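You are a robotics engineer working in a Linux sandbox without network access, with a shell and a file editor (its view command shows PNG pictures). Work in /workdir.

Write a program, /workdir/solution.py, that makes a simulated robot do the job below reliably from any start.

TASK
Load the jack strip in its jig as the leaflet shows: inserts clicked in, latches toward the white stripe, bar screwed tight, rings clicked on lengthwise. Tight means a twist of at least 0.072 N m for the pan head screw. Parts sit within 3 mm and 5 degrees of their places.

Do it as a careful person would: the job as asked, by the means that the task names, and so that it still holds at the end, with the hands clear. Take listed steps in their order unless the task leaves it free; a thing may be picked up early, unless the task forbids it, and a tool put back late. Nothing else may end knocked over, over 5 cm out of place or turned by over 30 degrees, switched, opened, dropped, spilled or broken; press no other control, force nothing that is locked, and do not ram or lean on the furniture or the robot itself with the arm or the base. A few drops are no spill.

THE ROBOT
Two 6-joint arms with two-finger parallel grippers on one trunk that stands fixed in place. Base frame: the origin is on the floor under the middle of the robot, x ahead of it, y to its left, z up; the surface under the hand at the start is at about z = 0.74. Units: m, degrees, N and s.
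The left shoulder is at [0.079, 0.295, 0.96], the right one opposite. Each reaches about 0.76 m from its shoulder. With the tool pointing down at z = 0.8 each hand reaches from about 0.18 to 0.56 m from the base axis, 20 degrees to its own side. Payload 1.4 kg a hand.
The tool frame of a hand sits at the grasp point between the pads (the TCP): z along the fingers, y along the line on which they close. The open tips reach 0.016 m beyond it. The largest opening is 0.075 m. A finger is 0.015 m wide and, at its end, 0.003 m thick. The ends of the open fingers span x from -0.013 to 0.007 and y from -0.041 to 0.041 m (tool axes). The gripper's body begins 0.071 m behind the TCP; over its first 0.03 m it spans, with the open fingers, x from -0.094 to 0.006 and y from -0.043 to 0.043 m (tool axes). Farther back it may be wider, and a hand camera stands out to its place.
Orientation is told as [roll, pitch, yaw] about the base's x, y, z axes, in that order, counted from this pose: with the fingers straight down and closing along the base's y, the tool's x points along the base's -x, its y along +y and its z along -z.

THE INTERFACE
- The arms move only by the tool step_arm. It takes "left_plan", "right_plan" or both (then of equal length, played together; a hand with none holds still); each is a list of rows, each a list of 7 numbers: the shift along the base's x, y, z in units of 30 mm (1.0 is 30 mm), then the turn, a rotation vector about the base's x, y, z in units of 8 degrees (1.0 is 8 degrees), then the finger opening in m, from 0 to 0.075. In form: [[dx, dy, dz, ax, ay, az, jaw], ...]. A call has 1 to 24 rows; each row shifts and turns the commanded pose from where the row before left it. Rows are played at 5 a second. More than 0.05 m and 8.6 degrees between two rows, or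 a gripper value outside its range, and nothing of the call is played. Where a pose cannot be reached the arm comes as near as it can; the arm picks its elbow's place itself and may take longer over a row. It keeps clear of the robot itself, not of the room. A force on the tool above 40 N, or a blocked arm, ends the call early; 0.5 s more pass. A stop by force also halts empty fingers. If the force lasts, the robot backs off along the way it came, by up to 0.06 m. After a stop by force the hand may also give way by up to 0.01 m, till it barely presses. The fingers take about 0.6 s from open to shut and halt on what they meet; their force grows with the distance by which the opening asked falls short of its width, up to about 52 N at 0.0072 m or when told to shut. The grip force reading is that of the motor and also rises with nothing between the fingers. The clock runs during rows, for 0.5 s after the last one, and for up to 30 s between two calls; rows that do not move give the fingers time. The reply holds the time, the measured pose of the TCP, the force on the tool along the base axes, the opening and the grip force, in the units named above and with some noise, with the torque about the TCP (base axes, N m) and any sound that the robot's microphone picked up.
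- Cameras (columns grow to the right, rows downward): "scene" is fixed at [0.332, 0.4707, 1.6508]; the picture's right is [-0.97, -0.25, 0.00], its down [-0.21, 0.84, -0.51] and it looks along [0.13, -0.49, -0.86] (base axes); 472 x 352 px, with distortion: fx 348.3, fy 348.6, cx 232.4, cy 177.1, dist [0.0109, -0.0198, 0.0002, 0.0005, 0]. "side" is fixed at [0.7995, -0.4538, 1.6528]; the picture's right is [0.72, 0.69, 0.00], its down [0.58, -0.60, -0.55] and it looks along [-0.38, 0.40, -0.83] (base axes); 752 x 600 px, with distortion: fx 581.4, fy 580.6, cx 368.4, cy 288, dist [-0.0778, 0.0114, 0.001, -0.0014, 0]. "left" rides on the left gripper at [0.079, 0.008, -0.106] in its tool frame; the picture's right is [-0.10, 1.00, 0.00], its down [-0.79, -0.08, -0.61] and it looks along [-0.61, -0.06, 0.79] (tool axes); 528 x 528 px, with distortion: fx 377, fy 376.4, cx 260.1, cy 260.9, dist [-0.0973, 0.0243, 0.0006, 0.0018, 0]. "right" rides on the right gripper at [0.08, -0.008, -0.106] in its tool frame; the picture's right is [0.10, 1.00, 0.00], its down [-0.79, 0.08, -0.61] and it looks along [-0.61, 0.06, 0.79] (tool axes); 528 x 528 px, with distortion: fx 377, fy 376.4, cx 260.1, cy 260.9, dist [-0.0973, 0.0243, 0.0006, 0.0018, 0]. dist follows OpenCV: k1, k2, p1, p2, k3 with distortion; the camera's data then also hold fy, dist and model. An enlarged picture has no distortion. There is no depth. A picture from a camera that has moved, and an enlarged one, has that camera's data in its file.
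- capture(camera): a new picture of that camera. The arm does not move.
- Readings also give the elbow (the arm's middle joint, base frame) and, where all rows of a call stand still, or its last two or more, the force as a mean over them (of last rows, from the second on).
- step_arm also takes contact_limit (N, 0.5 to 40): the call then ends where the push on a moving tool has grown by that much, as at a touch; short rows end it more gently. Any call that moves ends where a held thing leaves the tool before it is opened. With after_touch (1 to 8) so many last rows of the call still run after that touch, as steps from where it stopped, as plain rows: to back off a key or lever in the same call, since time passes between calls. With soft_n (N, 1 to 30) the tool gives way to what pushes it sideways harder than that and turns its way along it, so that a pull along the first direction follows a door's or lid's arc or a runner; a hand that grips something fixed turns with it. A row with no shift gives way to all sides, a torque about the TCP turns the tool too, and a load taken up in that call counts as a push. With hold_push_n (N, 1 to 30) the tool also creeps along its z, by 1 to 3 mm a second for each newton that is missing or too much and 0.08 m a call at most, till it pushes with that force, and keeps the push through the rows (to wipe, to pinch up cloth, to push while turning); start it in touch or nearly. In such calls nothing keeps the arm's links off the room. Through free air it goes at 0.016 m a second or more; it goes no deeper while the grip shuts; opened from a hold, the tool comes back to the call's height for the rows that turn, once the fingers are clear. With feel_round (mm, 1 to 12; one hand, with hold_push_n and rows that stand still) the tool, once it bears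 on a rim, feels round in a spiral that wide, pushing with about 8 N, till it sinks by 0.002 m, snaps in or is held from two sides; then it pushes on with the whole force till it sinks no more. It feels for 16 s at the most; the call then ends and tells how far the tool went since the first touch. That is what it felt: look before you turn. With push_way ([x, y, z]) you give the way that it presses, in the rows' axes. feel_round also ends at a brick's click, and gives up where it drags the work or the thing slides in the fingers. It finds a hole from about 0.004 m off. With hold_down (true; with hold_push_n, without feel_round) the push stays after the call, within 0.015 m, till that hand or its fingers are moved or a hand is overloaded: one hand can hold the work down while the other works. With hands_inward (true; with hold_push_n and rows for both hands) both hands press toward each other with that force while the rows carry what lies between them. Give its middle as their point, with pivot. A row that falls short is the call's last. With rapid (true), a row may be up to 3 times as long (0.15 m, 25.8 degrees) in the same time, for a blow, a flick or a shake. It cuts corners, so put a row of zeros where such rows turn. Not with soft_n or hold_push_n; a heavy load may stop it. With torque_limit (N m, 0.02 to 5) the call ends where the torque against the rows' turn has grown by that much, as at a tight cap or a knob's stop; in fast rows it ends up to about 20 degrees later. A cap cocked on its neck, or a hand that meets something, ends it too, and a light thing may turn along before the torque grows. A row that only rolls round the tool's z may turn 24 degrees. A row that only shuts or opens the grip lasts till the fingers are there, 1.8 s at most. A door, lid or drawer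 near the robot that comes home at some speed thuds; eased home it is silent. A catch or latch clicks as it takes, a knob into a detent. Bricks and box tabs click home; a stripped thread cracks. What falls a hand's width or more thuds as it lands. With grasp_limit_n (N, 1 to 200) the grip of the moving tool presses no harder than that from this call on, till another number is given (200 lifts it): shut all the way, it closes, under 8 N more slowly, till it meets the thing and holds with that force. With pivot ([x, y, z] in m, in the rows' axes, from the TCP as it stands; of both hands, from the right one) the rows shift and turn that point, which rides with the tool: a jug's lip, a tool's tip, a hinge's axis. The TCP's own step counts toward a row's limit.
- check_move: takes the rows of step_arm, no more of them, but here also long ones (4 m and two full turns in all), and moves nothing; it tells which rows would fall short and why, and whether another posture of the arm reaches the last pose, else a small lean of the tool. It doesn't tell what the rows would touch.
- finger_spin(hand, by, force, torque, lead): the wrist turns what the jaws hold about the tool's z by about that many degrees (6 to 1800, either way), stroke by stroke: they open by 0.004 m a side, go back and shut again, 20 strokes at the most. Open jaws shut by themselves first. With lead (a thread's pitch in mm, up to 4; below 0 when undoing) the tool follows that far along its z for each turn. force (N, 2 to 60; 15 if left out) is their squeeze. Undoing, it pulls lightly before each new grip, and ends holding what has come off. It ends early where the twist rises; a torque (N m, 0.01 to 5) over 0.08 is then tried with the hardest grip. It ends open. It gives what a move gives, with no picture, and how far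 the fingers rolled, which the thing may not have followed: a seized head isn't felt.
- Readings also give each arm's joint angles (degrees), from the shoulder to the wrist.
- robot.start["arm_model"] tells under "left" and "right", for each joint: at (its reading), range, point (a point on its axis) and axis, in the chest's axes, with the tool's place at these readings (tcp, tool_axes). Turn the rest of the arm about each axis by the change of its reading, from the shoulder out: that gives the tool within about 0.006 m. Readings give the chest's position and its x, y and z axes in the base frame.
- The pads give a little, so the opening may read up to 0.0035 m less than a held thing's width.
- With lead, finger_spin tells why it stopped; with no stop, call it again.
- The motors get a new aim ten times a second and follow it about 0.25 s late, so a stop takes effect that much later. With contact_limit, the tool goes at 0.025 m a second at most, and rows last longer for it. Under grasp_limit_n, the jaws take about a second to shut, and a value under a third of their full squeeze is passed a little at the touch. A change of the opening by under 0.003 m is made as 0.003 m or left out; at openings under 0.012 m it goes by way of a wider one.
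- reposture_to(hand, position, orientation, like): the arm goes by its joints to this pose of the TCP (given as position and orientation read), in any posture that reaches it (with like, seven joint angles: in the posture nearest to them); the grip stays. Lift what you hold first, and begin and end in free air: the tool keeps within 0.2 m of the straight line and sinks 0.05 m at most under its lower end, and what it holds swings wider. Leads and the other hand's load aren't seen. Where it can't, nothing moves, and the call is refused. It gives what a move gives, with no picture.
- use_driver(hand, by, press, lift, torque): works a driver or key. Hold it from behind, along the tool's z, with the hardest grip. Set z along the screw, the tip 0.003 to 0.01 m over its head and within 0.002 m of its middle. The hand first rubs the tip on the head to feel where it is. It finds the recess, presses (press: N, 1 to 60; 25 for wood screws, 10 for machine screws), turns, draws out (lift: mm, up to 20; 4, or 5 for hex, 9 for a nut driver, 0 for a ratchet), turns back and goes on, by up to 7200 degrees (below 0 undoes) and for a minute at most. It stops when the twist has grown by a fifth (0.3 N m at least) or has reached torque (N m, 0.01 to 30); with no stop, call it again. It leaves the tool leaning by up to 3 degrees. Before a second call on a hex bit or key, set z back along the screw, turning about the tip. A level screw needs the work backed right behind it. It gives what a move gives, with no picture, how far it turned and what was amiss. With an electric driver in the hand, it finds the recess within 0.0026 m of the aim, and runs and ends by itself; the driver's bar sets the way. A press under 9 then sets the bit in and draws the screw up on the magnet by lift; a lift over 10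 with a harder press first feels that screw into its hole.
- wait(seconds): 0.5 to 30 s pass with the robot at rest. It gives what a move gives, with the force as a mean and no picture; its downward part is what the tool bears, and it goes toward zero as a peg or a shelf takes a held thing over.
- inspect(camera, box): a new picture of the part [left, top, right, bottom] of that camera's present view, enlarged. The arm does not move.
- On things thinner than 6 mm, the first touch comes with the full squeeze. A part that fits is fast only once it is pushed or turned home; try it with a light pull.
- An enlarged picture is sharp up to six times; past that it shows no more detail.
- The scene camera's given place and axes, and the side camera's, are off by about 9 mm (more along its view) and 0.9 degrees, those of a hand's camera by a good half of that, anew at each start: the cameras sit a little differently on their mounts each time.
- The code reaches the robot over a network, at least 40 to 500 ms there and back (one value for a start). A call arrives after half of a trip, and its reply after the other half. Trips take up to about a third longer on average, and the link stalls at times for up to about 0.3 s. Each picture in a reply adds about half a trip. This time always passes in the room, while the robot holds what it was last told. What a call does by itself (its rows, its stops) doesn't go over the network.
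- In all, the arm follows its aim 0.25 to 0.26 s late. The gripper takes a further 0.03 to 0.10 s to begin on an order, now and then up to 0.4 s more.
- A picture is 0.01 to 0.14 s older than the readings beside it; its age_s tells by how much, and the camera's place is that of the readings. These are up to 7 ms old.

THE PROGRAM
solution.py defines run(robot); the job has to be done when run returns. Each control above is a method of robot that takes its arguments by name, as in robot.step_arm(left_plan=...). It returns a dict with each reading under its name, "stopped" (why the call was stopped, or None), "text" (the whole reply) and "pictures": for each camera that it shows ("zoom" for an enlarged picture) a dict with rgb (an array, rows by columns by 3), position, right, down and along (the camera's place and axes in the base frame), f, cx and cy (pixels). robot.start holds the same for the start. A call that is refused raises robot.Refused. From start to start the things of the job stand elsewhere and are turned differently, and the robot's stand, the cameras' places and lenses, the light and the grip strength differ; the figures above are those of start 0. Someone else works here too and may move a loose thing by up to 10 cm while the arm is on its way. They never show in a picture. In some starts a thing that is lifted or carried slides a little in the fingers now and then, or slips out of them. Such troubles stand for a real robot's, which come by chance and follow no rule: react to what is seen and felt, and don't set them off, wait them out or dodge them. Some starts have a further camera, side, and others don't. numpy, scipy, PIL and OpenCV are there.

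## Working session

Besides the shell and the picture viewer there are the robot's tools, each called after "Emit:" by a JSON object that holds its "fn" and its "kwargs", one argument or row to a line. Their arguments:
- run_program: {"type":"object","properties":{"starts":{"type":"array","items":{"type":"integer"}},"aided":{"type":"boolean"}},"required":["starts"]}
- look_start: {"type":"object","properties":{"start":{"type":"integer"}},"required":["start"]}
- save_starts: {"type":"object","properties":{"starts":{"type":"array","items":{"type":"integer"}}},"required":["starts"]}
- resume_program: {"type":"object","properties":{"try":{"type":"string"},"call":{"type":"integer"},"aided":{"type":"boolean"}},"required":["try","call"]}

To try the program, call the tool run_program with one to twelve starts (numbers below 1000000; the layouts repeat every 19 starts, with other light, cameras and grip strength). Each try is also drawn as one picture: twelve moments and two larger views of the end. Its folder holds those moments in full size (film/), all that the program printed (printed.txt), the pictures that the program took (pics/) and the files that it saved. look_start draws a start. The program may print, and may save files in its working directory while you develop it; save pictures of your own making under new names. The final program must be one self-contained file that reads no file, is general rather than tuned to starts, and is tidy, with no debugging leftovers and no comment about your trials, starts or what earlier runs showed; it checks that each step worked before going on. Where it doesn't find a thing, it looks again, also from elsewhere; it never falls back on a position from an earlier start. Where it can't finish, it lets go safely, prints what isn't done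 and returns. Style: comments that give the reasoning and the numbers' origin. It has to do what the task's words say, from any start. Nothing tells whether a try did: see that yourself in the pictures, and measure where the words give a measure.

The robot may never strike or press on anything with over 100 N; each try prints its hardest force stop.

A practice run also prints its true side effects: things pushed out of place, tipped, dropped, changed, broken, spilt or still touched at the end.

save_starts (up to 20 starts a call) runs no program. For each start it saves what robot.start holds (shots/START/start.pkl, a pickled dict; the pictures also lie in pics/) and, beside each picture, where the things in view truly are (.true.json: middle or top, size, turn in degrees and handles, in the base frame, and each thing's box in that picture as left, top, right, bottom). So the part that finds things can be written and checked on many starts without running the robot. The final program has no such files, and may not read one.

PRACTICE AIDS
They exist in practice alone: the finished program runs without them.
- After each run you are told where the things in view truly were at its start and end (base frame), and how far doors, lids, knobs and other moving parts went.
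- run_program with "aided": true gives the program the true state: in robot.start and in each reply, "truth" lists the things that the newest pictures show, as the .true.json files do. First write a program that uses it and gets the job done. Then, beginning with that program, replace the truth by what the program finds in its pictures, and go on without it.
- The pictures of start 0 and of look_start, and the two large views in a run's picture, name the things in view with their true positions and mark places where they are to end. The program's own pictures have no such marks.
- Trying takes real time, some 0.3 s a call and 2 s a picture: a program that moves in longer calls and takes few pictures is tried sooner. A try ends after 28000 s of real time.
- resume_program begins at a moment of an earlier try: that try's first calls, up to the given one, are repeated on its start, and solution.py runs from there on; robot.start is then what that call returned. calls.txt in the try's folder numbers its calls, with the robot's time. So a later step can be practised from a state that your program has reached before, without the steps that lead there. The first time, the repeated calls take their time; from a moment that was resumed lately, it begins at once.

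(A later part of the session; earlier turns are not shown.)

```bash
cd /workdir && cat src/90_job.py src/95_run.py
```

```text
# ---------------------------------------------------------------------------
# The job
# ---------------------------------------------------------------------------

RIM = (POCKET_FLOOR + 4) * MM           # the top of the pockets that take the bar's ends
AJAR = HEAD + 2 * SNUG                  # the opening between two grips on it
SEATED = (POCKET_FLOOR + BAR_TAB) * MM  # the underside of a screw's head once it bears on the bar


class Step:
    """One part to be put in: its kind, its frame when it is home, and how deep it goes into its hole."""

    def __init__(self, name, kind, seat, depth):
        self.name, self.kind, self.seat, self.depth = name, kind, seat, depth * MM


def leaflet():
    steps = [Step(f"the {colour} insert in port {port + 1}", colour, shift(0, PORTS[port] * MM, -NOSE * MM), NOSE)
             for colour in INSERT_ORDER for port in range(10) if LOADING[port] == colour]
    steps.append(Step("the bar", "bar", shift(z=POCKET_FLOOR * MM), 4))
    ends = (("left", 1), ("right", -1))
    steps += [Step(f"the {end} screw", "screw", shift(0, s * POST * MM, THREAD * MM), SEATED / MM - THREAD)
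              for end, s in ends]
    peg = (POCKET_FLOOR + BAR_HEIGHT - RING_PEG) * MM
    return steps + [Step(f"the {end} ring", "ring", shift(0, s * RING_HOLE * MM, peg) @ spin(Z, 90), RING_PEG)
                    for end, s in ends]


class Job(Hands):
    def install(self, step):
        """Does a step, and tries again where it goes wrong."""
        put_in = {"bar": self.lay_bar, "screw": self.start_screw}.get(step.kind, self.click_in)
        misses = 0
        for attempt in range(10):
            log('STEP', step.name, attempt)  #DEV
            try:
                if attempt:
                    self.recover(step)
                misses = misses + 1 if self.held else 0
                thing = self.held or self.choose(step)
                if not thing:
                    break
                post = shift(*step.seat[:2, 3])
                if not (step.kind == "screw" and thing.base is self.strip and self.started(thing, post)):
                    target = self.fetch(thing, step.seat, regrip=misses % 4 == 3)
                    put_in(self.busy, thing, target, step.depth)
                if step.kind == "screw":
                    self.tighten(thing, post)
                thing.done = True
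                return
            except self.mishaps as trouble:
                print(f"{step.name}: {trouble}")
                log('TROUBLE', trouble)  #DEV
        raise Trouble(f"gave up on {step.name}")

    def recover(self, step):
        """Gets the hand clear and sees to the strip. If the hand is empty, something may have moved or fallen."""
        if self.busy:
            with contextlib.suppress(*self.mishaps):
                self.busy.grip(None, rest=2)
                self.check_grip(self.busy)
            if self.held:
                self.back_off(self.busy, self.busy.tool)
            else:
                self.let_go(self.busy, SNUG)
        if not self.reseat_strip() and self.held:
            return self.see_knocked(self.busy)
        lost, self.lost = self.lost, None
        if not lost or lost.base not in (None, self.strip) or not self.find(step, self.circle(lost.middle)):
            self.survey()

    def choose(self, step):
        """Places are filled from the left, so the leftmost part of a kind has the shortest way."""
        for _ in range(5):
            loose = [thing for thing in self.things if thing.kind == step.kind and not thing.done]
            if loose:
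                return max(loose, key=lambda thing: (thing.base is self.strip, thing.frame[1, 3]))
            if not self.find(step, self.sweep()):
                self.survey()
        print(f"no {step.kind} part is to be seen where a hand can take it")

    def find(self, step, stations):
        """Looks for a part that has strayed, passing over what no hand can grip, such as the holders' bolts."""
        for thing in self.search(step.kind, stations):
            if np.isfinite(self.route(thing, step.seat).taking(thing.frame)[0]):
                return True
            log('passed over')  #DEV
            self.things.remove(thing)
        return False

    def free_spot(self, ground):
        """The roomiest spot between the robot and the jig, where both hands reach."""
        spots = [(x, y, TABLE_IN_BASE) for x in (0.34, 0.3, 0.38) for y in (0, 0.04, -0.04, 0.08, -0.08)]
        return shift(*ground.roomiest(carry(self.arms[0].stand, spots))[0, :2])

    def stops(self, thing, ground):
        """Frames in which a thing can be set down on its way."""
        if thing.kind in ("ring", "screw") and lean(thing.frame) < 45:   # upright, they would only fall over
            return []
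        rests = resting(thing.kind)[:None if lean(thing.frame) > 45 else 1]   # a hand turns it 90 degrees at a time
        yaws = (0,) if thing.kind == "bar" else range(0, 360, 30)
        spot = self.free_spot(ground)
        return [spot @ spin(Z, yaw) @ rest for yaw in yaws for rest in rests]

    def route(self, thing, seat):
        for arm in self.arms:   # what was right at the last posture would only mislead the plan
            arm.anchor()
        ground = self.ground(thing)
        return Route(self.arms, ground, thing.kind, seat, self.stops(thing, ground))

    def put_aside(self):
        """Frees the hand of what it holds."""
        if self.held:
            rests = [rest @ alike for rest in resting(self.held.kind) for alike in GRIPS[self.held.kind].alike]
            tools = [rest @ inverse(self.hold) for rest in rests]
            tool = min(tools, key=lambda tool: tool[2, 2])
            if lean(tool) < 135:   # the hand can't lay it flat, so it is stood on its end
                tool = facing(0, 0)
            frame = self.free_spot(self.ground()) @ spin(Z, -yaw_of(tool)) @ pose(tool[:3, :3]) @ self.hold
            self.set_down(self.busy, shift(z=TABLE - carry(frame, self.held.shape.points)[:, 2].min()) @ frame)

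    def stand_down(self):
        """Puts down what is in the hand, and takes both hands clear."""
        with contextlib.suppress(*self.mishaps):
            self.put_aside()
        for arm in self.arms * 2:   # twice, in case a move is cut short
            try:
                self.park(arm)
            except self.mishaps:    # the fingers may be caught on something
                with contextlib.suppress(*self.mishaps):
                    self.let_go(self.busy or arm, ROOMY)

    def fetch(self, thing, seat, regrip):
        """Gets a thing into a hand in a grip that can seat it. Returns the frame that it is to have there."""
        route = self.route(thing, seat)
        for _ in range(5):
            sound = self.held or self.pick(thing, route)
            cost, target, seated = route.leaving(self.busy, self.hold, self.width, regrip)
            if np.isinf(cost) or not sound:
                self.put_aside()
                self.lose(thing, "it has to be taken in another grip")
            if seated:
                return target
            self.set_down(self.busy, target)
            if regrip:   # it may not have gone in because it was the wrong way round
                thing.sure, regrip = 0.0, False
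        raise Trouble("no grip will seat it")

    def release(self, arm, thing, target, spare):
        self.let_go(arm, spare)
        thing.frame, thing.base = target, self.strip

    def confirm(self, arm, thing):
        """Measures a thing that was let go on the strip, if need be from other sides too."""
        if not any(self.spot(viewer, thing) for viewer in itertools.chain([arm], self.circle(thing.middle))):
            self.lose(thing, "it is not where it was let go")

    # --- inserts and rings

    def click_in(self, arm, thing, target, depth):
        def entered(miss):   # past the chamfer by more than pictures err
            return miss[2] < depth - 2.7 * MM

        self.offer(arm, target, depth)
        if not self.lower(arm, target, depth, entered):
            arm.rise(7 * MM, pace=2)
            arm.feel_in(28)
            if not arm.clicked and not entered(self.miss(arm, target)):
                raise Trouble("it missed its hole")
        self.push(arm, 6)
        self.release(arm, thing, target, SNUG)   # no trial pull: the strip would only come out of its jig
        if not arm.clicked:
            self.press_home(arm, thing)
        if not arm.clicked:
            self.confirm(arm, thing)
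            log('RELEASED', thing.kind, gap(thing.frame, target) * U)  #DEV
            if gap(thing.frame, target)[2] > 0.4 * MM:   # short of its catch, a part stands about 1 mm high
                raise Trouble("it did not click")

    @staticmethod
    def push(arm, steps, steady=False):
        """Pushes down till something clicks. Each step adds about 5 N; a catch takes up to 25 N.
        The arm bends aside under this load; steady steers against that."""
        relaxed, start = arm.aim, arm.tool
        for _ in range(steps):
            step = shift(*steady * gap(start, arm.tool)[:2], -5 * MM)
            if arm.clicked or not arm.move(step @ arm.aim, pace=2, rest=1):
                break
        # A hand that eased off all the way would lift the strip by the part that has just latched.
        arm.move(shift(z=min(gap(arm.tool, relaxed)[2] - MM, 0)) @ relaxed, pace=8)

    def press_home(self, arm, thing):
        """Presses on a thing's top with shut fingers: it may have jammed in their grip, or they met its neighbour."""
        log('PRESS')  #DEV
        top, rotation = carry(thing.frame, thing.shape.points[:, 2].max() * Z), arm.tool[:3, :3]
        # The more the hand leans, the nearer to the pads' lower edge they touch; from 15 degrees on, at that edge.
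        touch = pose(rotation, top) @ shift(np.clip(27 * rotation[2, 0], -7, 7) * MM, 0, -PAD * MM)
        arm.correct(shift(z=10 * MM) @ touch, pace=5)
        arm.grip(0, rest=3)
        self.tie(arm, thing)
        arm.settle(shift(z=6 * MM) @ touch, 1.2)
        arm.rise(-6 * MM, pace=2)
        self.push(arm, 7, steady=True)   # a catch does not take a part that leans by 5 degrees
        self.back_off(arm, touch)

    # --- the bar

    def lay_bar(self, arm, bar, target, depth):
        def down(miss):   # an end that lies on its pocket's rim or chamfer is 2.5 to 4 mm high
            return miss[2] + abs(miss[3]) * POST * MM < 1.5 * MM

        self.offer(arm, target, depth)
        if not self.lower(arm, target, depth, down):
            raise Trouble("it missed its pockets")
        arm.rise(-3 * MM, pace=2)
        self.release(arm, bar, target, ROOMY)
        fit = self.side_view(bar)
        if fit.score > FAINT:
            bar.frame = fit.frame
        else:
            self.vantage(arm, bar.middle, 0.26, 0)
            self.confirm(arm, bar)
        log('RELEASED', 'bar', gap(bar.frame, target) * U)  #DEV
        if not down(gap(bar.frame, target)):
            raise Trouble("an end is not down in its pocket")
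        bar.frame = target

    # --- the screws

    def start_screw(self, arm, screw, target, depth):
        def entered(miss):
            return miss[2] < depth - 2.7 * MM and np.linalg.norm(miss[:2]) < 2 * MM

        self.offer(arm, target, depth)
        sag = gap(arm.aim, arm.tool)
        if self.lower(arm, target, depth, entered):
            arm.rise(-2 * MM, pace=2)
        else:   # the fingers may have met the pocket's rim first; a tip inside the countersink then drops in
            tip = gap(arm.tool @ self.hold, target)
            if tip[2] > depth or np.linalg.norm(tip[:2]) > 1.5 * MM:
                raise Trouble("it missed its hole")
            arm.move(stepped(shift(z=-2 * MM) @ arm.tool, sag), pace=2)   # an arm under load jumps as it lets go
        self.release(arm, screw, target, ROOMY)

    def stands(self, arm, screw, post):
        """Tells whether a screw is seen to stand in its hole; its head is then within 1.3 mm of the post's middle."""
        upright = screw.frame = shift(z=min(screw.frame[2, 3], THREAD * MM)) @ post
        if self.spot(arm, screw) and np.linalg.norm(carry(inverse(post) @ screw.frame, HEAD_MIDDLE)[:2]) < 2.5 * MM:
            return True
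        screw.frame = upright
        return False

    def started(self, screw, post):
        """Tells whether a screw that was let go is in its hole. If not, it finds how it has toppled on the bar."""
        if screw.frame[2, 3] < (THREAD - 2) * MM:   # it is two turns into its thread
            return True
        pictures = []
        for arm in self.circle(screw.middle):
            if self.stands(arm, screw, post):
                return True
            pictures.append(self.close_up(arm, screw, 0.015))
        guesses = [shift(z=SEATED + 4 * MM) @ post @ spin(Z, yaw) @ spin(Y, degrees) @ shift(*-screw.shape.middle)
                   for yaw in range(0, 360, 15) for degrees in range(25, 101, 15)]
        score, screw.frame = common_fit(pictures, screw.shape, guesses, (8, 8, 2), self.others(screw))
        noted('toppled', pictures[0], 'screw', screw.frame, score, self.others(screw))  #DEV
        if score < GOOD:
            self.lose(screw, "it fell out of its hole")
        return False

    def stroke_yaws(self, post):
        """The arm and the yaws, clockwise, of the longest stroke that an upright hand can make over a post.
        The camera faces the strip's middle, so that the fingers' sloping backs stay clear of the bar."""
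        yaws, strokes = np.sort(np.arange(25, 160, 5) * np.sign(post[1, 3]))[::-1], []
        for arm in self.arms:
            fine = [arm.reaches([over(post, yaw, RIM + rise) for rise in (0, 10 * MM)], 2) for yaw in yaws]
            strokes.append((arm, yaws[fine]))
        arm, yaws = max(strokes, key=lambda stroke: len(stroke[1]))
        if len(yaws) < 4:
            raise Trouble("no hand can turn it")
        return arm, yaws

    @staticmethod
    def swing(arm, post, yaw, tips, dip=0, **options):
        """Turns the upright hand about a post. On its way it aims lower by dip."""
        yaws = np.degrees(eased(*np.radians([[yaw_of(arm.tool)], [yaw]]), 5))[:, 0]
        way = [over(post, between, tips - dip) for between in yaws] + [over(post, yaw, tips)]
        return arm.play(arm.postures(way)[0], pace=20, **options)

    def stroke(self, arm, post, yaws, tips, jaw, twist):
        """Turns the open hand back, pinches the head with the pads' ends at a height, turns it clockwise till
        it resists with a twist, and opens again. Returns "turned", "resisted", "empty" or "failed"."""
        if not self.swing(arm, post, yaws[0], tips + 2.5 * MM, jaw=AJAR):
            return "failed"
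        start = over(post, yaws[0], tips)
        arm.settle(start, (2, 1.5, 0.6), 5)
        miss = gap(arm.tool, start)[:3]
        log('stroke', gap(arm.tool, start) * U, tips * 1e3)  #DEV
        if np.linalg.norm(miss) > 3.5 * MM:
            return "failed"
        smooth = arm.grip(jaw, rest=3)
        if arm.opening > HEAD - PAD_GIVE:   # it bears down a little, since a hand that wobbles up lifts the strip
            smooth &= self.swing(arm, post, yaws[-1], tips + min(miss[2], 0), 2 * MM, torque_limit=twist)
        log('turned', gap(arm.tool, over(post, yaws[-1], tips)) * U)  #DEV
        gripped, resisted = arm.opening > HEAD - PAD_GIVE, "torque" in (arm.reply["stopped"] or "")
        smooth &= arm.grip(AJAR, rest=2)
        return "empty" if not gripped else "resisted" if resisted else "turned" if smooth else "failed"

    def measure_head(self, arm, screw, post, yaw):
        """Lifts the hand clear and measures how high the screw stands. Returns the sight of its cross."""
        clear = over(post, yaw, RIM + 14 * MM)
        way = gap(clear, arm.tool)
        if self.busy is arm and np.linalg.norm(way[:2]) < 20 * MM and lean(arm.tool) > 174:
            arm.correct(shift(z=way[2]) @ arm.tool, pace=5)
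            self.swing(arm, post, yaw, RIM + 14 * MM, jaw=AJAR)
        else:
            self.travel(arm, clear, jaw=AJAR)
        arm.reset_aim()
        if not self.stands(arm, screw, post):
            if not self.started(screw, post):
                raise Trouble("it toppled")
            self.travel(arm, clear, jaw=AJAR)
            self.tie(arm, screw)
        cross = see_cross(self.close_up(arm, screw, 0.01), screw.frame)
        screw.frame = shift(z=np.clip(screw.frame[2, 3], SEATED - SCREW_SHANK * MM, THREAD * MM)) @ post
        log('NECK', screw.frame[2, 3] * 1e3 + SCREW_SHANK)  #DEV
        return cross

    def tighten(self, screw, post):
        """The leaflet shows no tool, and the fingers can twist a head with about 0.16 N m before they slip."""
        arm, yaws = self.stroke_yaws(post)
        turned, result = 0, None
        crosses = []   # how the head looked after each of the latest strokes, as long as they all met resistance
        for _ in range(45):
            cross = self.measure_head(arm, screw, post, crosswise(yaws))
            neck = screw.frame[2, 3] + SCREW_SHANK * MM
            if result == "resisted":
                crosses.append(cross)
            if len(crosses) == 3:
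                # Friction can stop a stroke too, but then the head has gone along by 20 degrees or more.
                log('CROSS', *map(turn_between, crosses, crosses[1:]))  #DEV
                seated = neck < SEATED + 1.8 * MM and max(map(turn_between, crosses, crosses[1:])) < 12
                if not self.reseat_strip() and seated:
                    return
                result, crosses = None, crosses[1:]
                continue
            tips = max(neck - MM, RIM + 0.6 * MM)
            arm.correct(over(post, crosswise(yaws), tips + 3 * MM), pace=4)
            for _ in range(5):
                # The grip is gentle till the thread has caught. Tight is 0.072 N m; the third twist adds a margin.
                result = self.stroke(arm, post, yaws, tips, HEAD - 5 * MM if turned < 360 and not crosses else 0,
                                     0.09 if len(crosses) < 2 else 0.12)
                log('RESULT', result)  #DEV
                if result != "turned":
                    break
                turned, crosses = turned + yaws[0] - yaws[-1], []
            if result in ("empty", "failed"):
                self.back_off(arm, arm.tool)
                self.reseat_strip()
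            if turned > 4000:   # 4.8 mm of thread at a pitch of 0.8 mm take 2160 degrees
                break
        raise Trouble("it does not get tight")

    # --- the strip

    def see_strip(self):
        """The strip's frame in its jig: down in the nest, or on the nest's rim with one end, one side or both."""
        arm, home, up = self.busy or self.arms[0], np.eye(4), shift(z=NEST / 2 * MM)
        perches = [home, up @ up] + [up @ pose(turn(s * NEST / lever * axis))
                                     for axis, lever in ((X, 240), (Y, 44)) for s in (-1, 1)]
        mounted = [thing for thing in self.things if thing.base is self.strip]
        loaded, others = Shape(SHAPES["plate"].pieces + pieces_of(mounted, home)), self.others(self.strip, *mounted)
        self.travel(arm, side_on(arm, home[:3, 3]))
        picture = self.tie(arm, self.strip, -0.06)
        jig = best_fit(picture, SHAPES["jig"], [home], picture.span(home[:3, 3], 8 * MM), spread(4, 0.3),
                       others + [(loaded, home)]).frame
        fit = max((Fit(picture, loaded, jig @ perch, spread((2, 2, 0.3), (0.1, 1, 1)), others + [(SHAPES["jig"], jig)],
                       (16, 8, 4)) for perch in perches), key=lambda fit: fit.score)
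        noted('perch', picture, 'plate', fit.frame, fit.score, mounted + others, inside=str(gap(inverse(jig) @ fit.frame, home) * U))  #DEV
        return inverse(jig) @ fit.frame if fit.score > 0.3 else home

    def reseat_strip(self):
        """A hand that catches on the loose strip may lift it out of its nest. Tells whether it had to be put back."""
        for attempt in range(5):
            strip = self.see_strip()
            strays = [(post, gap(strip @ post, post)) for post in (shift(y=POST * MM), shift(y=-POST * MM))]
            raised = [(post, stray) for post, stray in strays if stray[2] > NEST / 3 * MM]
            if not raised:
                return attempt > 0
            self.put_aside()
            for post, stray in raised:
                log('RESEAT', post[1, 3], stray * U)  #DEV
                self.shove_in(post, abs(stray[1]))
        raise Trouble("the strip will not go back into its jig")

    def shove_in(self, post, overhang):
        """Shoves a raised end of the strip inward and then to both sides: it drops in as it passes the nest.
        A grip would not do, as it would lever the other end out."""
        def visit(tips, *places):
            for across, outward in places:
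                frame = shift(across * MM, outward * MM * np.sign(post[1, 3])) @ over(post, crosswise(yaws), tips)
                arm.settle(frame, (1, 1, 0.7), 3)

        arm, yaws = self.stroke_yaws(post)
        far = 32 + overhang / MM   # the fingers' fronts meet the post when the tool is 18 mm from its middle
        self.travel(arm, shift(y=far * MM * np.sign(post[1, 3])) @ over(post, crosswise(yaws), RIM + 15 * MM), jaw=0)
        visit(RIM - 6 * MM, (0, far), (0, 12), (0, 31))
        # The sides are shoved from just over the nest's rim, so as to miss the strip once it is down.
        arm.rise(-RIM - MM, pace=4)
        tips = arm.tool[2, 3] + (2.5 - PAD) * MM
        log('rim at', arm.tool[2, 3] * 1e3 - PAD)  #DEV
        astride = (52 + 16 * abs(arm.tool[1, 1])) / abs(arm.tool[0, 1]) * MM   # 4 mm off each side, also at a slant
        arm.rise(9 * MM, pace=4)
        for jaw, places in ((astride + 12 * MM, [(0, 4)]), (astride, [(8, 4), (-8, 4), (0, 4)])):
            arm.grip(jaw, rest=3)
            visit(tips, *places)
        self.back_off(arm, arm.tool)


def see_cross(picture, screw):
    """How the brightness changes, degree by degree, round the far wall of a head's recess: a cone with four slots."""
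    top = carry(screw, (SCREW_SHANK + SCREW_HEAD) * MM * Z)
    sight = top - picture.eye
    radii, angles = np.meshgrid(np.linspace(2, 2.6, 4), np.arctan2(sight[1], sight[0]) + np.radians(np.arange(-90, 91)))
    wall = top + np.dstack([radii * np.cos(angles), radii * np.sin(angles), 0.9 * (radii - RECESS)]) * MM
    return np.diff(cv2.GaussianBlur(picture.sample(picture.pixels(wall))[..., 0], (0, 0), 2).mean(1))


def turn_between(before, after):
    """The degrees between two sights of a cross, which looks the same every quarter turn."""
    likeness = np.correlate(before, after, "full")
    degrees = np.bincount((np.arange(len(likeness)) - len(before) + 1) % 90, likeness).argmax()
    return min(degrees, 90 - degrees)


def crosswise(yaws):
    """The yaw at which the jaws close most nearly across the strip."""
    return yaws[abs(abs(yaws) - 90).argmin()]


def over(post, yaw, tips):
    """The frame of an upright hand whose pads end at a height over a post."""
    return shift(z=tips + PAD * MM) @ post @ facing(yaw, 0)


def run(robot):
    robot = Recorder(robot)  #DEV
    job = Job(robot)
    undone = [step.name for step in leaflet()] + ["the last check that the strip lies in its jig"]
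    try:
        job.calibrate()
        job.survey()
        for step in leaflet():
            job.install(step)
            undone.pop(0)
        job.reseat_strip()
        undone.pop(0)
    except Exception as trouble:   # whatever it was, the hands have to let go and get clear
        print(trouble)
        import traceback; traceback.print_exc(file=__import__('sys').stdout)  #DEV
    robot.save()  #DEV
    job.stand_down()
    robot.save()  #DEV
    print("Not done: " + ", ".join(undone) if undone else "All done.")
```

```bash
cd /workdir && cat src/30_parts.py src/70_bench.py
```

```text
# ---------------------------------------------------------------------------
# The parts. All sizes were measured by fitting these shapes to close-up
# pictures; the ports' pitch sets the scale.
# ---------------------------------------------------------------------------

# The leaflet: the colour for each of the ports 1 to 10, and the order in which they go in.
LOADING = ("blue", "yellow", "white", "blue", "green", "red", "blue", "white", "yellow", "green")
INSERT_ORDER = ("blue", "red", "yellow", "green", "white")

COUNTS = {"bar": 1, "screw": 2, "ring": 2, **{colour: LOADING.count(colour) for colour in LOADING}}
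HOLDERS = {"ring holder": ("ring", 5.3), "screw holder": ("screw", 5.5)}   # what stands in it, and how deep

PITCH = 19.5
PORTS = [(4.5 - port) * PITCH for port in range(10)]
POST = 112.0            # from the strip's middle to each screw
POCKET_FLOOR = 35.3     # the bar rests this high above the plate
NEST = 7.2              # the strip lies loose in its jig, this deep
NOSE = 7.4              # an insert enters its port this deep
INSERT_TOPS = {"blue": 29.35, "yellow": 29.35, "red": 29.35, "green": 31.5, "white": 19.45}
BAR_HEIGHT, BAR_TAB = 10.8, 3.0
RING_HOLE = 50.0        # from the bar's middle to each ring
SCREW_HEAD, SCREW_SHANK = 4.1, 9.85
RECESS = 2.87           # the radius of the recess in a screw's head
HEAD_MIDDLE = (SCREW_SHANK + 2) * MM * Z
THREAD = 34.0           # a screw's tip meets the thread this high above the plate
RING_PEG = 7.0
FINGERTIP = 12.8        # beyond the tool's origin, as pictures show it
PAD = 16.0              # the pads touch this far beyond it, as the robot's description says
WIDE_OPEN = 0.075

# The port numbers as pen strokes, in tenths of a millimetre to the right and upward.
DIGITS = {
    "1": "-17,20 1,29 0,-27 | -17,-27 17,-27",
    "2": "-18,20 -9,28 6,28 14,19 11,6 -15,-17 -21,-27 16,-28",
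    "3": "-18,20 -6,29 11,26 15,10 -3,0 16,-10 13,-26 -7,-30 -19,-19",
    "4": "9,-29 10,29 3,28 -24,-14 20,-15",
    "5": "13,28 -16,28 -18,2 3,7 16,-2 13,-23 -5,-29 -20,-19",
    "6": "13,23 2,29 -13,24 -20,0 -13,-25 1,-30 14,-23 15,-2 2,5 -16,-2",
    "7": "-20,29 17,28 -2,-5 -9,-29",
    "8": "-6,-1 -19,17 -9,29 10,28 16,15 6,5 -19,-7 -15,-27 8,-30 18,-15 5,4",
    "9": "-17,-22 -5,-30 11,-24 18,1 11,25 -4,29 -18,21 -16,-3 7,-6 12,10",
    "0": "-2,29 -14,23 -17,-2 -13,-24 1,-30 13,-22 16,0 13,22 3,29",
}


def port_numbers():
    """Without its numbers the strip looks the same when shifted by one port."""
    corner, step = np.array([-22.0, -100.0]), 0.05
    mask = np.zeros((220, 4000), np.uint8)
    for port, y in enumerate(PORTS):
        number = str(port + 1)
        for place, digit in enumerate(number):
            middle = np.array([-16.75, y - 5.0 * (place - (len(number) - 1) / 2)])
            for stroke in DIGITS[digit].split("|"):
                right, up = np.array([point.split(",") for point in stroke.split()], float).T / 10
                cells = (np.c_[up, -right] + middle - corner) / step
                cv2.polylines(mask, [cells[:, ::-1].round().astype(np.int32)], False, 1, int(1.2 / step))
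    return Lettering(mask, corner, step)


def make_jig():
    """Origin: that of the plate, when it lies in the nest that six blocks form."""
    pieces = [Piece(block((-42.65, 42.65), (-150, 150), (-28, -8), 2.5), "wood")]
    for s in (-1, 1):
        blocks = [((-35, 35), (127.4, 145)), ((-35, -22.5), (102, 127.4)), ((22.5, 35), (102, 127.4))]
        pieces += [Piece(block(xs, np.multiply(ys, s), (-10, NEST - 8), 1.2), "wood") for xs, ys in blocks]
        pieces.append(Piece(block((-12, 12), (s * 150, s * 172), (-28, -24)), "unknown"))   # its bracket
    return Shape(pieces)


def make_plate():
    """The bare strip. Origin: top middle of the plate; x toward the stripe, y toward port 1."""
    lead, half_x, half_y, cut = 0.9, 8.17, 7.41, 3.14   # a port, its chamfer and its two keyed corners
    wall = ((lead, 0), (0, -lead), (0, -8))
    pieces = [port_numbers(), Piece(block((14.95, 20.7), (-100.15, 100.15), (-1, 0.05)), "white")]
    for above, below in zip([None] + PORTS, PORTS + [None]):
        rib = [(101.8, 0), (101.8, -8)] if above is None else [(above - half_y - out, z) for out, z in wall]
        rib += [(-101.8, 0), (-101.8, -8)] if below is None else [(below + half_y + out, z) for out, z in wall]
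        pieces.append(Piece([(x, y, z) for x in (-12, 12) for y, z in rib], "black"))
    for s in (-1, 1):
        rail = [(22, 0), (22, -8)] + [(half_x + out, z) for out, z in wall]
        pieces.append(Piece([(s * x, y, z) for y in (-101.8, 101.8) for x, z in rail], "black"))
        for y in PORTS:
            key = [(u - half_x, y + s * (half_y - v), z) for out, z in wall
                   for far in [cut + 1.5 - 1.414 * out] for u, v in ((-1.5, -1.5), (far, -1.5), (-1.5, far))]
            pieces.append(Piece(key, "black"))
        floor, top = POCKET_FLOOR, POCKET_FLOOR + 4
        end = [block((-22, 22), (101.8, 127), (-8, -2)),
               block((-11.75, 11.75), (POST - 7.9, POST + 7.9), (-8, 30.4), 1),
               block((-12, 12), (POST - 8, POST + 11.4), (29.4, floor)),
               [(x, POST + y, z) for x in (-12, 12)
                for y, z in ((11.4, floor), (11.4, top), (9.4, top), (7.9, top - 1.5), (7.9, floor))]]
        end += [[(t * x, POST + y, z) for y in (-8, 7.9)
                 for x, z in ((12, floor), (12, top), (9.85, top), (8.35, top - 1.5), (8.35, floor))] for t in (-1, 1)]
        pieces += [Piece(np.multiply(points, (1, s, 1)), "black") for points in end]
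    return Shape(pieces)


def make_insert(colour):
    """Origin: middle of the nose's underside; x toward the latch."""
    top = INSERT_TOPS[colour]
    nose = [(x, s * y) for x, y in ((8.05, 7.25), (-5.05, 7.25), (-8.05, 4.25)) for s in (-1, 1)]
    latch = [(x, y, z) for y in (-4.5, 4.5) for x, z in ((9.5, 8.4), (10.8, 8.4), (11.85, 18), (9.5, 18))]
    pieces = [Piece(block((-10.5, 10.5), (-8.2, 8.2), (NOSE, top), 1), colour),
              Piece(prism(nose, (0, NOSE + 1)), colour), Piece(latch, colour)]
    if colour == "white":       # coax coupler: nut, barrel and core
        pieces += [Piece(lathe([(6.5, top - 1), (6.5, 21.6), (5.7, 22.4)], 6, phase=0.5), "brass"),
                   Piece(lathe([(4.7, top), (4.7, 32.15), (3.5, 33.35)], 10, phase=0.5), "brass"),
                   Piece(lathe([(3.06, top), (3.06, 33.55)], 10, phase=0.5), "white")]
    for s in (-1, 1):
        if colour == "green":   # fibre coupler: two dust caps
            pieces.append(Piece(block((-4.06, 4.06), (s * 0.7, s * 6.3), (top - 1, 32.6), 0.4), "white"))
        elif colour != "white":  # jack: two rows of teeth
            pieces += [Piece(block((x - 1.55, x + 1.55), (s * 2.9, s * 7.9), (top - 1.3, 30.6), 0.45), "white")
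                       for x in np.arange(-2, 3) * 4.2]
            pieces.append(Piece(block((-8.4, 8.4), (s * 3.1, s * 7.6), (top - 1, 29.5)), "black"))
    return Shape(pieces)


def make_bar():
    """Origin: middle of the underside; y along the bar."""
    square = [(1.414 * half, z) for half, z in ((3.2, 0), (3.2, BAR_HEIGHT - 1), (4.2, BAR_HEIGHT))]
    round_hole = [(3.0, 0), (3.0, BAR_TAB - 0.7), (3.7, BAR_TAB)]
    pieces = []
    for s in (-1, 1):
        pieces += pierced((-8, 8), (s * 100, s * 119.5), (0, s * POST), round_hole, "steel", 12)
        pieces += pierced((-8, 8), (0, s * 100), (0, s * RING_HOLE), square, "steel", 4, 0.5)
        pieces.append(Piece(lathe(square[:2], 4, (0, s * RING_HOLE), 0.5), "hole"))   # its walls look dark
    return Shape(pieces)


def make_ring():
    """Origin: tip of the peg; x along the ring."""
    boxes = [((-15, 15), (-6, 6), (0, 4.1)), ((-3.1, 3.1), (-3.1, 3.1), (-RING_PEG, 2))]
    for s in (-1, 1):
        boxes += [((s * 15, s * 11.05), (-6, 6), (4.1, 22.25)), ((s * 15, s * 1.55), (-6, 6), (22.25, 26.2))]
    return Shape([Piece(block(*box, 0.93) + RING_PEG * Z, "orange") for box in boxes])


def make_screw():
    """Origin: the tip."""
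    neck, top = SCREW_SHANK, SCREW_SHANK + SCREW_HEAD
    return Shape([Piece(lathe([(4.56, neck), (4.56, top - 1.1), (3.65, top)], 20), "shiny"),
                  Piece(lathe([(RECESS, neck + 1), (RECESS, top + 0.01)], 20), "recess"),
                  Piece(lathe([(2.5, 1), (2.5, neck + 1)]), "shiny"),
                  Piece(lathe([(1.75, 0), (2.1, 1)]), "shiny")])


def make_holder(half_width, thickness, height, foot):
    """A wooden block on a foot with two brackets. Origin: middle of its top; y along it."""
    return Shape([Piece(block((-half_width, half_width), (-50.2, 50.2), (-thickness, 0), 0.3), "wood"),
                  Piece(block((-foot, foot), (-72, 72), (-height, 5.5 - height)), "unknown")])


def finger_pieces(opening, paint):
    """In the tool's frame. The side toward the camera is straight, the back slopes at 45 degrees."""
    def section(up, thick, back_thick, inset=0.0):
        inner, z = opening / MM / 2 - 0.76 + 0.066 * up, FINGERTIP - up
        front, back = 7.0 - 0.033 * up - inset, -5.1 - 1.0 * up
        return [(front, inner, z), (front, inner + thick - 0.7, z), (front - 0.7, inner + thick, z),
                (back, inner, z), (back, inner + back_thick, z)]

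    knee = section(24.1, 6.7, 5)
    halves = section(0, 3.1, 3.1, 0.5) + section(0.5, 3.6, 3.6) + knee, knee + section(66, 22.6, 10)
    return [Piece(np.multiply(half, (1, s, 1)), paint) for half in halves for s in (-1, 1)]


def make_hand(opening):
    """What the hand hides from its own camera."""
    body = Piece(block((-94, 6), (-90, 90), (-101, -50)), "unknown")
    return Shape(finger_pieces(opening, "unknown") + [body])


SHAPES = {colour: make_insert(colour) for colour in INSERT_TOPS}
SHAPES.update({"jig": make_jig(), "plate": make_plate(), "bar": make_bar(), "ring": make_ring(), "screw": make_screw(),
               "ring holder": make_holder(18.4, 9, 10, 14), "screw holder": make_holder(17, 11, 15.5, 17),
               "fingers": Shape(finger_pieces(WIDE_OPEN, "black"))})
SHAPES["strip"] = Shape(SHAPES["plate"].pieces + SHAPES["jig"].pieces)


# ---------------------------------------------------------------------------
# The bench: getting about, calibrating and finding things
# ---------------------------------------------------------------------------

FAINT, GOOD, CLEAR = 0.35, 0.42, 0.55    # right fits score 0.5 to 0.8, wrong ones mostly under 0.35


def convincing(fit, thing):
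    """A shiny screw mirrors what is round it, which wipes out part of its outline."""
    return fit.score > (0.33 if thing.kind == "screw" else GOOD)


def at_rest(mm, degrees, askew=False):
    """How loose a thing at rest is: it may be shifted and turned, but lying flat it has a known tilt."""
    return spread(mm, 10) if askew else spread(mm, (0.6, 0.6, degrees))


def resting(kind):
    """The frames in which a thing can rest with its middle over the origin, the usual one first."""
    turns = [np.eye(4), spin(X, 90), spin(X, -90), spin(Y, 90), spin(Y, -90), spin(X, 180)]
    turns = {"bar": [np.eye(4), spin(Y, 90), spin(Y, 180)], "ring": turns[1::2],
             "screw": [spin(X, 79), spin(X, 180)]}.get(kind, turns)   # a screw lies on its head's rim and its tip
    frames = []
    for frame in turns[:1 if kind in HOLDERS else None]:
        corners = carry(frame, SHAPES[kind].points)
        middle = (corners.min(0) + corners.max(0)) / 2
        frames.append(shift(-middle[0], -middle[1], TABLE - corners[:, 2].min()) @ frame)
    return frames


def dropped(ground, shape, turns, eye, point):
    """For each turn, the frame of a shape as low on the line from an eye through a point as the ground allows."""
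    line = eye + np.outer((TABLE + np.arange(0, 0.1, MM) - eye[2]) / (point - eye)[2], point - eye)
    moves, cloud, frames = np.array([shift(*place) for place in line]), shape.cloud(4 * MM), []
    for frame in turns:
        along = moves @ pose(frame[:3, :3]) @ shift(*-shape.middle)
        frames.append(along[(ground.room(along, cloud, [0])[0] > -MM / 2).argmax()])
    return frames


def eased(first, second, degrees):
    """Postures from one to another, on average so many degrees apart, that start and end slowly."""
    count = int(np.degrees(abs(second - first).max()) / degrees) + 2
    return first + np.outer(1 - np.cos(np.linspace(0, np.pi, count + 1)[1:]), second - first) / 2


def side_on(arm, point):
    """The tool's frame in which the camera sees a point from the arm's side, with the fingers 0.25 m from it."""
    sight = carry(arm.mount, 0.4 * unit(np.array([0, -0.12, 1])))
    return shift(*point) @ facing(-50 * arm.outward, -25) @ shift(*-sight)


class Bench:
    def __init__(self, robot):
        self.arms = [Arm(robot, side) for side in ("left", "right")]
        self.mishaps = (Trouble, robot.Refused)
        self.strip = Thing("strip", np.eye(4))
        self.things = [self.strip]
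        self.clutter = None       # cells of the ground that hold something unknown, or were never seen
        self.table_colour = {}
        self.swings = itertools.cycle((0, 30, -30))   # each sweep looks from other sides than the last
        self.busy = None          # the arm that is over the bench; the other one waits at its side
        self.watcher = None       # the other arm, while it has come out to look on
        self.held = None          # the thing in the busy hand
        self.lost = None          # a thing that was not where it should be
        self.hold, self.width = None, None   # its frame in the tool's, and its width between the pads

    def others(self, *things):
        return [thing for thing in self.things if thing not in things]

    def ground(self, *without):
        return Ground(self.others(self.held, *without), self.clutter)

    # --- getting about

    def go(self, arm, goal=None, jaw=None):
        """Up, across by the joints (a straight line could leave the arm's reach), and down to a frame.
        With no frame, to the arm's waiting place at its side."""
        arm.anchor()
        if goal is None:
            goal = arm.stand @ shift(0.22, 0.45 * arm.outward, 0.95) @ facing(30 * arm.outward, 0)
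        points, ground = hand_cloud(arm, arm.opening, arm.opening if jaw is None else jaw), self.ground()
        laden = self.held and arm is self.busy
        if laden:
            points = np.vstack([points, carry(self.hold, self.held.shape.cloud(5 * MM))])
        corners = np.array([arm.aim, arm.aim, goal, goal])
        for height in corners[:, 2, 3].min() + np.arange(0, 0.2, 0.01):
            corners[1:3, 2, 3] = np.maximum(corners[1:3, 2, 3], height)
            postures = arm.postures(corners)[0]
            if ground.room(arm.placed(eased(*postures[1:3], 1)), points, [10]).min() > 20 * MM:
                break
        log('travel', arm.side, 'height', height * 1e3)  #DEV
        # The soft arm swings a centimetre off its way when it is fast, so it pauses at corners and comes down slowly.
        way = np.vstack([[*eased(first, second, degrees), second]
                         for first, second, degrees in zip(postures, postures[1:], (2.5, 5, 1))])
        if not arm.play(way, jaw=jaw, pace=30 if laden else 40):
            raise Trouble(f"the {arm.side} arm was stopped on its way")

    def travel(self, arm, goal=None, jaw=None):
        """Makes an arm the busy one, with the other out of its way, and takes it to a frame."""
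        if self.watcher:
            self.go(self.watcher)
            self.watcher = None
        if self.busy not in (None, arm):
            self.go(self.busy)
        self.busy = arm
        self.go(arm, goal, jaw)

    def park(self, arm):
        self.travel(arm)
        self.busy = None

    def watch(self, point):
        """Brings the idle hand's camera to bear on a point. Returns that arm."""
        if not self.watcher:
            self.watcher = self.arms[self.busy is self.arms[0]]
            self.go(self.watcher, side_on(self.watcher, point), WIDE_OPEN)
        return self.watcher

    def vantage(self, arm, point, distance, yaw=None):
        """Goes where the camera sees a point from above, in the half of its view that the fingers leave free."""
        choices = list(itertools.product(range(-120, 121, 15), range(-40, 11, 10)))
        sight = carry(arm.mount, distance * unit(np.array([0, -0.33, 1])))
        frames = [shift(*point) @ pose(arm.stand[:3, :3]) @ facing(*choice) @ shift(*-sight) for choice in choices]
        slack = arm.postures(frames)[1]
        yaws, tilts = np.transpose(choices)
        costs = abs(tilts) + (0.1 * abs(yaws) if yaw is None else abs(yaws - yaw)) + 1000 * (slack < 6)
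        if costs.min() > 1000:
            return False
        self.travel(arm, frames[costs.argmin()])
        return True

    # --- calibrating

    def calibrate(self):
        for arm in self.arms:
            self.park(arm)
        for arm in self.arms:
            self.find_fingers(arm)
            self.find_strip(arm)
            # Turning the hand far both ways tells the wrist's errors from the camera's.
            for yaw, along, distance in ((-90, 0.02, 0.22), (-40, 0.0, 0.3), (30, 0.09, 0.22), (100, 0.06, 0.24)):
                point = along * arm.outward * Y
                if self.vantage(arm, point, distance, yaw * arm.outward):
                    self.sight_strip(arm, arm.look(point, 0.24), [np.eye(4)])
            if len(arm.sightings) < 3:
                raise Trouble(f"the {arm.side} camera can't make out the strip")

    def find_fingers(self, arm):
        """The fingers show how the camera sits on the hand. They stand out best against bare table."""
        for x, y in ((0.3, 0.5), (0.3, 0.1), (0.45, 0.55)):
            self.travel(arm, arm.stand @ shift(x, y * arm.outward, 0.88) @ facing(0, 10), jaw=WIDE_OPEN)
            picture, tool = arm.look(arm.tool[:3, 3], 0.16, past_fingers=False), arm.tool
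            guesses = [shift(*depth * MM * unit(tool[:3, 3] - picture.eye)) @ tool for depth in (-12, -6, 0, 6, 12)]
            fit = best_fit(picture, SHAPES["fingers"], guesses, 60, spread(6, 0.4))
            noted('fingers', picture, 'fingers', fit.frame, fit.score)  #DEV
            if fit.score > GOOD:
                return arm.learn_fingers(picture, fit)
        raise Trouble(f"the {arm.side} camera can't make out its fingers")

    def find_strip(self, arm):
        """The jig is the one big wooden thing on the bench."""
        for x, y in ((0.5, 0.0), (0.38, 0.0), (0.6, 0.0), (0.5, 0.2), (0.5, -0.1)):
            if not self.vantage(arm, carry(arm.stand, (x, y * arm.outward, TABLE_IN_BASE)), 0.38, 0):
                continue
            picture = arm.look()
            self.table_colour[arm] = np.median(picture.rgb[~silhouette(picture, picture.blinds, 10)], axis=0)
            wood = paint_masks(picture, self.table_colour[arm])["wood"]
            for middle, length, _, bearing in blobs(picture, wood, -15 * MM):
                guesses = [shift(*middle[:2]) @ spin(Z, bearing + side) for side in (90, -90)]
                if length > 200 and self.sight_strip(arm, arm.look(middle, 0.32), guesses):
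                    return
        raise Trouble("the strip is nowhere to be seen")

    def sight_strip(self, arm, picture, guesses):
        shape, loose = self.strip.shape, spread(20, 5)
        fit = best_fit(picture, shape, guesses, 40, loose)
        # A fit that is off by one port or by half a turn still looks fair, so those rivals get their chance.
        rivals = [fit.frame @ spin(Z, yaw) @ shift(y=ports * PITCH * MM)
                  for yaw in ((0,) if arm.sightings else (0, 180)) for ports in (-1, 0, 1)]
        fit = max((Fit(picture, shape, rival, loose, reaches=(12, 6, 3)) for rival in rivals),
                  key=lambda fit: fit.score)
        noted('sight', picture, 'strip', fit.frame, fit.score)  #DEV
        if fit.score > 0.5:
            arm.learn_strip(picture, fit)
        return fit.score > 0.5

    # --- finding things

    def missing(self, kind):
        if kind in HOLDERS:
            return self.missing(HOLDERS[kind][0]) and all(thing.kind != kind for thing in self.things)
        return sum(thing.kind == kind for thing in self.things) < COUNTS[kind]

    def sweep(self):
        """Takes each camera over its half of the bench, from the front and from the sides. Yields the arm."""
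        stations = [(x, 0.24, 0) for x in (0.32, 0.47, 0.62)] + [(0.47, 0.06, 90), (0.5, 0.4, 90), (0.5, 0.24, -90)]
        swing = next(self.swings)
        for arm in sorted(self.arms, key=lambda arm: arm is not self.busy):
            for x, y, yaw in stations:
                point = carry(arm.stand, (x, y * arm.outward, TABLE_IN_BASE))
                if self.vantage(arm, point, 0.36, (yaw + swing) * arm.outward):
                    yield arm

    def circle(self, point):
        """Takes the nearer camera round a point. Yields the arm."""
        arm = self.arms[int(point[1] < 0)]
        for yaw in (0, 105, -75):
            if self.vantage(arm, point * (1, 1, 0), 0.28, yaw * arm.outward):
                yield arm

    def survey(self):
        """Finds anew all that is not on the strip, and maps what else stands about."""
        self.things = [thing for thing in self.things if self.strip in (thing, thing.base)]
        views = []
        for arm in self.sweep():
            picture = arm.look()
            log('scan p%d' % picture.number)  #DEV
            for kind in ("blue", "red", "green", "yellow", *HOLDERS, "bar", "white"):   # the plainest colours first
                for patch in self.patches(arm, picture, kind, PAINTS):
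                    if self.missing(kind):
                        self.identify(arm, arm.look(patch[0], SHAPES[kind].size + 0.07), kind, patch, False)
            views.append((picture, paint_masks(picture, self.table_colour[arm])["table"]))
        self.map_clutter(views)

    def search(self, kind, stations):
        """Yields what looks like a thing that has strayed. It may lie any way round, and on top of other things."""
        shape = SHAPES[kind]
        alike = (shape.paint, "unknown", *ALIKE.get(shape.paint, ()))
        for arm in stations:
            for middle, _, _ in self.patches(arm, arm.look(), kind, alike)[:4]:
                self.vantage(arm, middle, 0.18 + shape.size / 2, yaw_of(arm.tool))
                picture = arm.look(middle, shape.size + 0.09)
                for patch in self.patches(arm, picture, kind, alike)[:2]:
                    thing = self.identify(arm, picture, kind, patch, True)
                    if thing:
                        yield thing

    def patches(self, arm, picture, kind, paints):
        """The blobs of a kind's colour that these paints on known things don't account for, the likeliest first."""
        shape, found = SHAPES[kind], []
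        margin = int(picture.span(picture.places(picture.size / 2, TABLE), 2 * MM)) + 2
        known = silhouette(picture, self.things + picture.blinds, margin, paints)
        fresh = paint_masks(picture, self.table_colour[arm])[shape.paint] & ~known
        # A small thing may be seen end-on or across its diagonal; of a long one, an end may be hidden.
        shortest, longest = np.multiply((0.4, 1.9) if shape.size < 0.05 else (0.5, 1.2), shape.size / MM)
        for middle, length, width, bearing in blobs(picture, fresh, TABLE + 10 * MM):
            ahead = carry(inverse(arm.stand), middle)[0]
            if shortest < length < longest and np.linalg.norm(middle - picture.eye) < 0.47 and 0.2 < ahead < 0.76:
                found.append((-width, (middle, length, bearing)))
        return [patch for _, patch in sorted(found, key=lambda pair: pair[0])]

    def identify(self, arm, picture, kind, patch, fallen):
        """Tries a kind's shape on a patch: in its usual pose, then in the others, and if fallen, in any at all."""
        (middle, length, bearing), shape = patch, SHAPES[kind]
        rests, ground = resting(kind), Ground(self.things if fallen else [])
        yaws, middles = range(0, 360, 15), [middle]
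        if shape.size > 0.05:   # a long patch tells the bearing, but may be cut short at either end
            spare = (shape.pieces[0].radius if kind in HOLDERS else shape.size / 2) - length / 2 * MM
            yaws, middles = [bearing + 90], [middle + carry(spin(Z, bearing), side * spare * X) for side in (-1, 0, 1)]
        families = [[spin(Z, yaw) @ rest for rest in some for yaw in yaws] for some in (rests[:1], rests[1:]) if some]
        if fallen and shape.size < 0.05:
            families.append([pose(matrix) for matrix in Rotation.random(900, random_state=0).as_matrix()])
        choices = []
        for rank, turns in enumerate(families):
            guesses = [guess for point in middles for guess in dropped(ground, shape, turns, picture.eye, point)]
            loose = at_rest(5, 15, rank == 2)
            fit = best_fit(picture, shape, guesses, picture.span(middle, 12 * MM), loose, self.things, 3 + 3 * rank)
            choices.append((fit.score - 0.05 * rank, rank, fit))   # the more poses are tried, the luckier the best
            # Steel stands out so little that the bar never fits clearly.
            if fit.score > (GOOD if kind == "bar" else CLEAR) or (fit.score < GOOD and not fallen):
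                break
        _, rank, fit = max(choices, key=lambda choice: choice[0])
        thing = self.adopt(arm, picture, kind, fit, GOOD + 0.03 * rank)
        if thing:
            thing.askew = rank == 2
        if thing and kind in HOLDERS:
            self.read_holder(arm, picture, thing)
        return thing

    def read_holder(self, arm, picture, holder):
        """A holder has two holes, 50 mm apart. The two kinds look alike but for what stands in them."""
        kind, depth = HOLDERS[holder.kind]
        for guess in (holder.frame @ shift(0, y * MM, -depth * MM) for y in (-25, 25)):
            fit = best_fit(picture, SHAPES[kind], [guess, guess @ spin(Z, 90)], picture.span(guess[:3, 3], 4 * MM),
                           at_rest(1, 10), self.things)
            thing = self.missing(kind) and self.adopt(arm, picture, kind, fit, GOOD)
            if thing:
                thing.base = holder
        if self.things[-1] is holder:
            self.things.pop()

    def adopt(self, arm, picture, kind, fit, least):
        """Adds a thing to those known if it fits the picture well enough in shape and in colour."""
        thing = Thing(kind, fit.frame)
        pixels = np.argwhere(silhouette(picture, [thing], 0))[::7]
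        rays = picture.rays(pixels[:, ::-1])
        own, rest = (cast_all(things, picture.eye, rays)[0] for things in ([thing], self.things + picture.blinds))
        painted = paint_masks(picture, self.table_colour[arm])[thing.shape.paint][tuple(pixels[own < rest].T)].sum()
        noted('adopt', picture, kind, fit.frame, fit.score, self.things, share=painted / (len(pixels) + 1))  #DEV
        twice = any(np.linalg.norm(other.middle - thing.middle) < 0.45 * thing.shape.size
                    for other in self.things if other.kind == kind)
        # Any corner at a picture's edge would match the little that shows of a shape there.
        shown = picture.holds(picture.pixels(carry(fit.frame, thing.shape.points))).mean()
        if fit.score > least and painted > 0.3 * len(pixels) and shown > 0.4 and not twice:
            self.things.append(thing)
            self.check_latch(picture, thing)
            return thing

    def check_latch(self, picture, thing):
        """An insert's two ends differ only by the latch and two cut corners: weigh those edges."""
        if thing.kind not in INSERT_TOPS:
            return
        totals = []
        for frame in (thing.frame, thing.frame @ spin(Z, 180)):
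            outline = Outline(picture, thing.shape, frame, self.others(thing), spacing=3)
            offsets, evidence = outline.profiles(picture, 4)
            support = (evidence * np.exp(-0.5 * (offsets / 1.5) ** 2)).max(1)
            totals.append((support - np.where(outline.border, 0.25, 0.08)).sum() / len(support) * 100)
        thing.sure += totals[0] - totals[1]
        noted('latch', picture, thing.kind, thing.frame, totals[0] - totals[1], self.others(thing))  #DEV
        if thing.sure < 0:
            thing.frame, thing.sure = thing.frame @ spin(Z, 180), -thing.sure

    def map_clutter(self, views):
        """A spot is free if, from anywhere, the table or a known thing shows behind a point 12 mm above it."""
        cells = np.moveaxis(np.indices(Ground.CELLS), 0, -1)[::2, ::2] * MM + Ground.CORNER
        points = np.dstack([cells, np.full(cells.shape[:2], TABLE + 12 * MM)])
        free = np.zeros(cells.shape[:2], bool)
        for picture, table in views:
            clear = (table | silhouette(picture, self.things, 5)) & ~silhouette(picture, picture.blinds, 5)
            pixels = picture.pixels(points)
            inside = picture.holds(pixels)
            free[inside] |= clear[tuple(pixels[inside].round().astype(int).T[::-1])]
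        clutter = cv2.morphologyEx((~free).astype(np.uint8), cv2.MORPH_OPEN, np.ones((3, 3)))
        self.clutter = np.kron(clutter, np.ones((2, 2))) > 0
        cv2.imwrite('ground.png', ((self.ground().heights[::-1, ::-1] - TABLE) * 4000 + 30).clip(0, 255).astype(np.uint8))  #DEV
```

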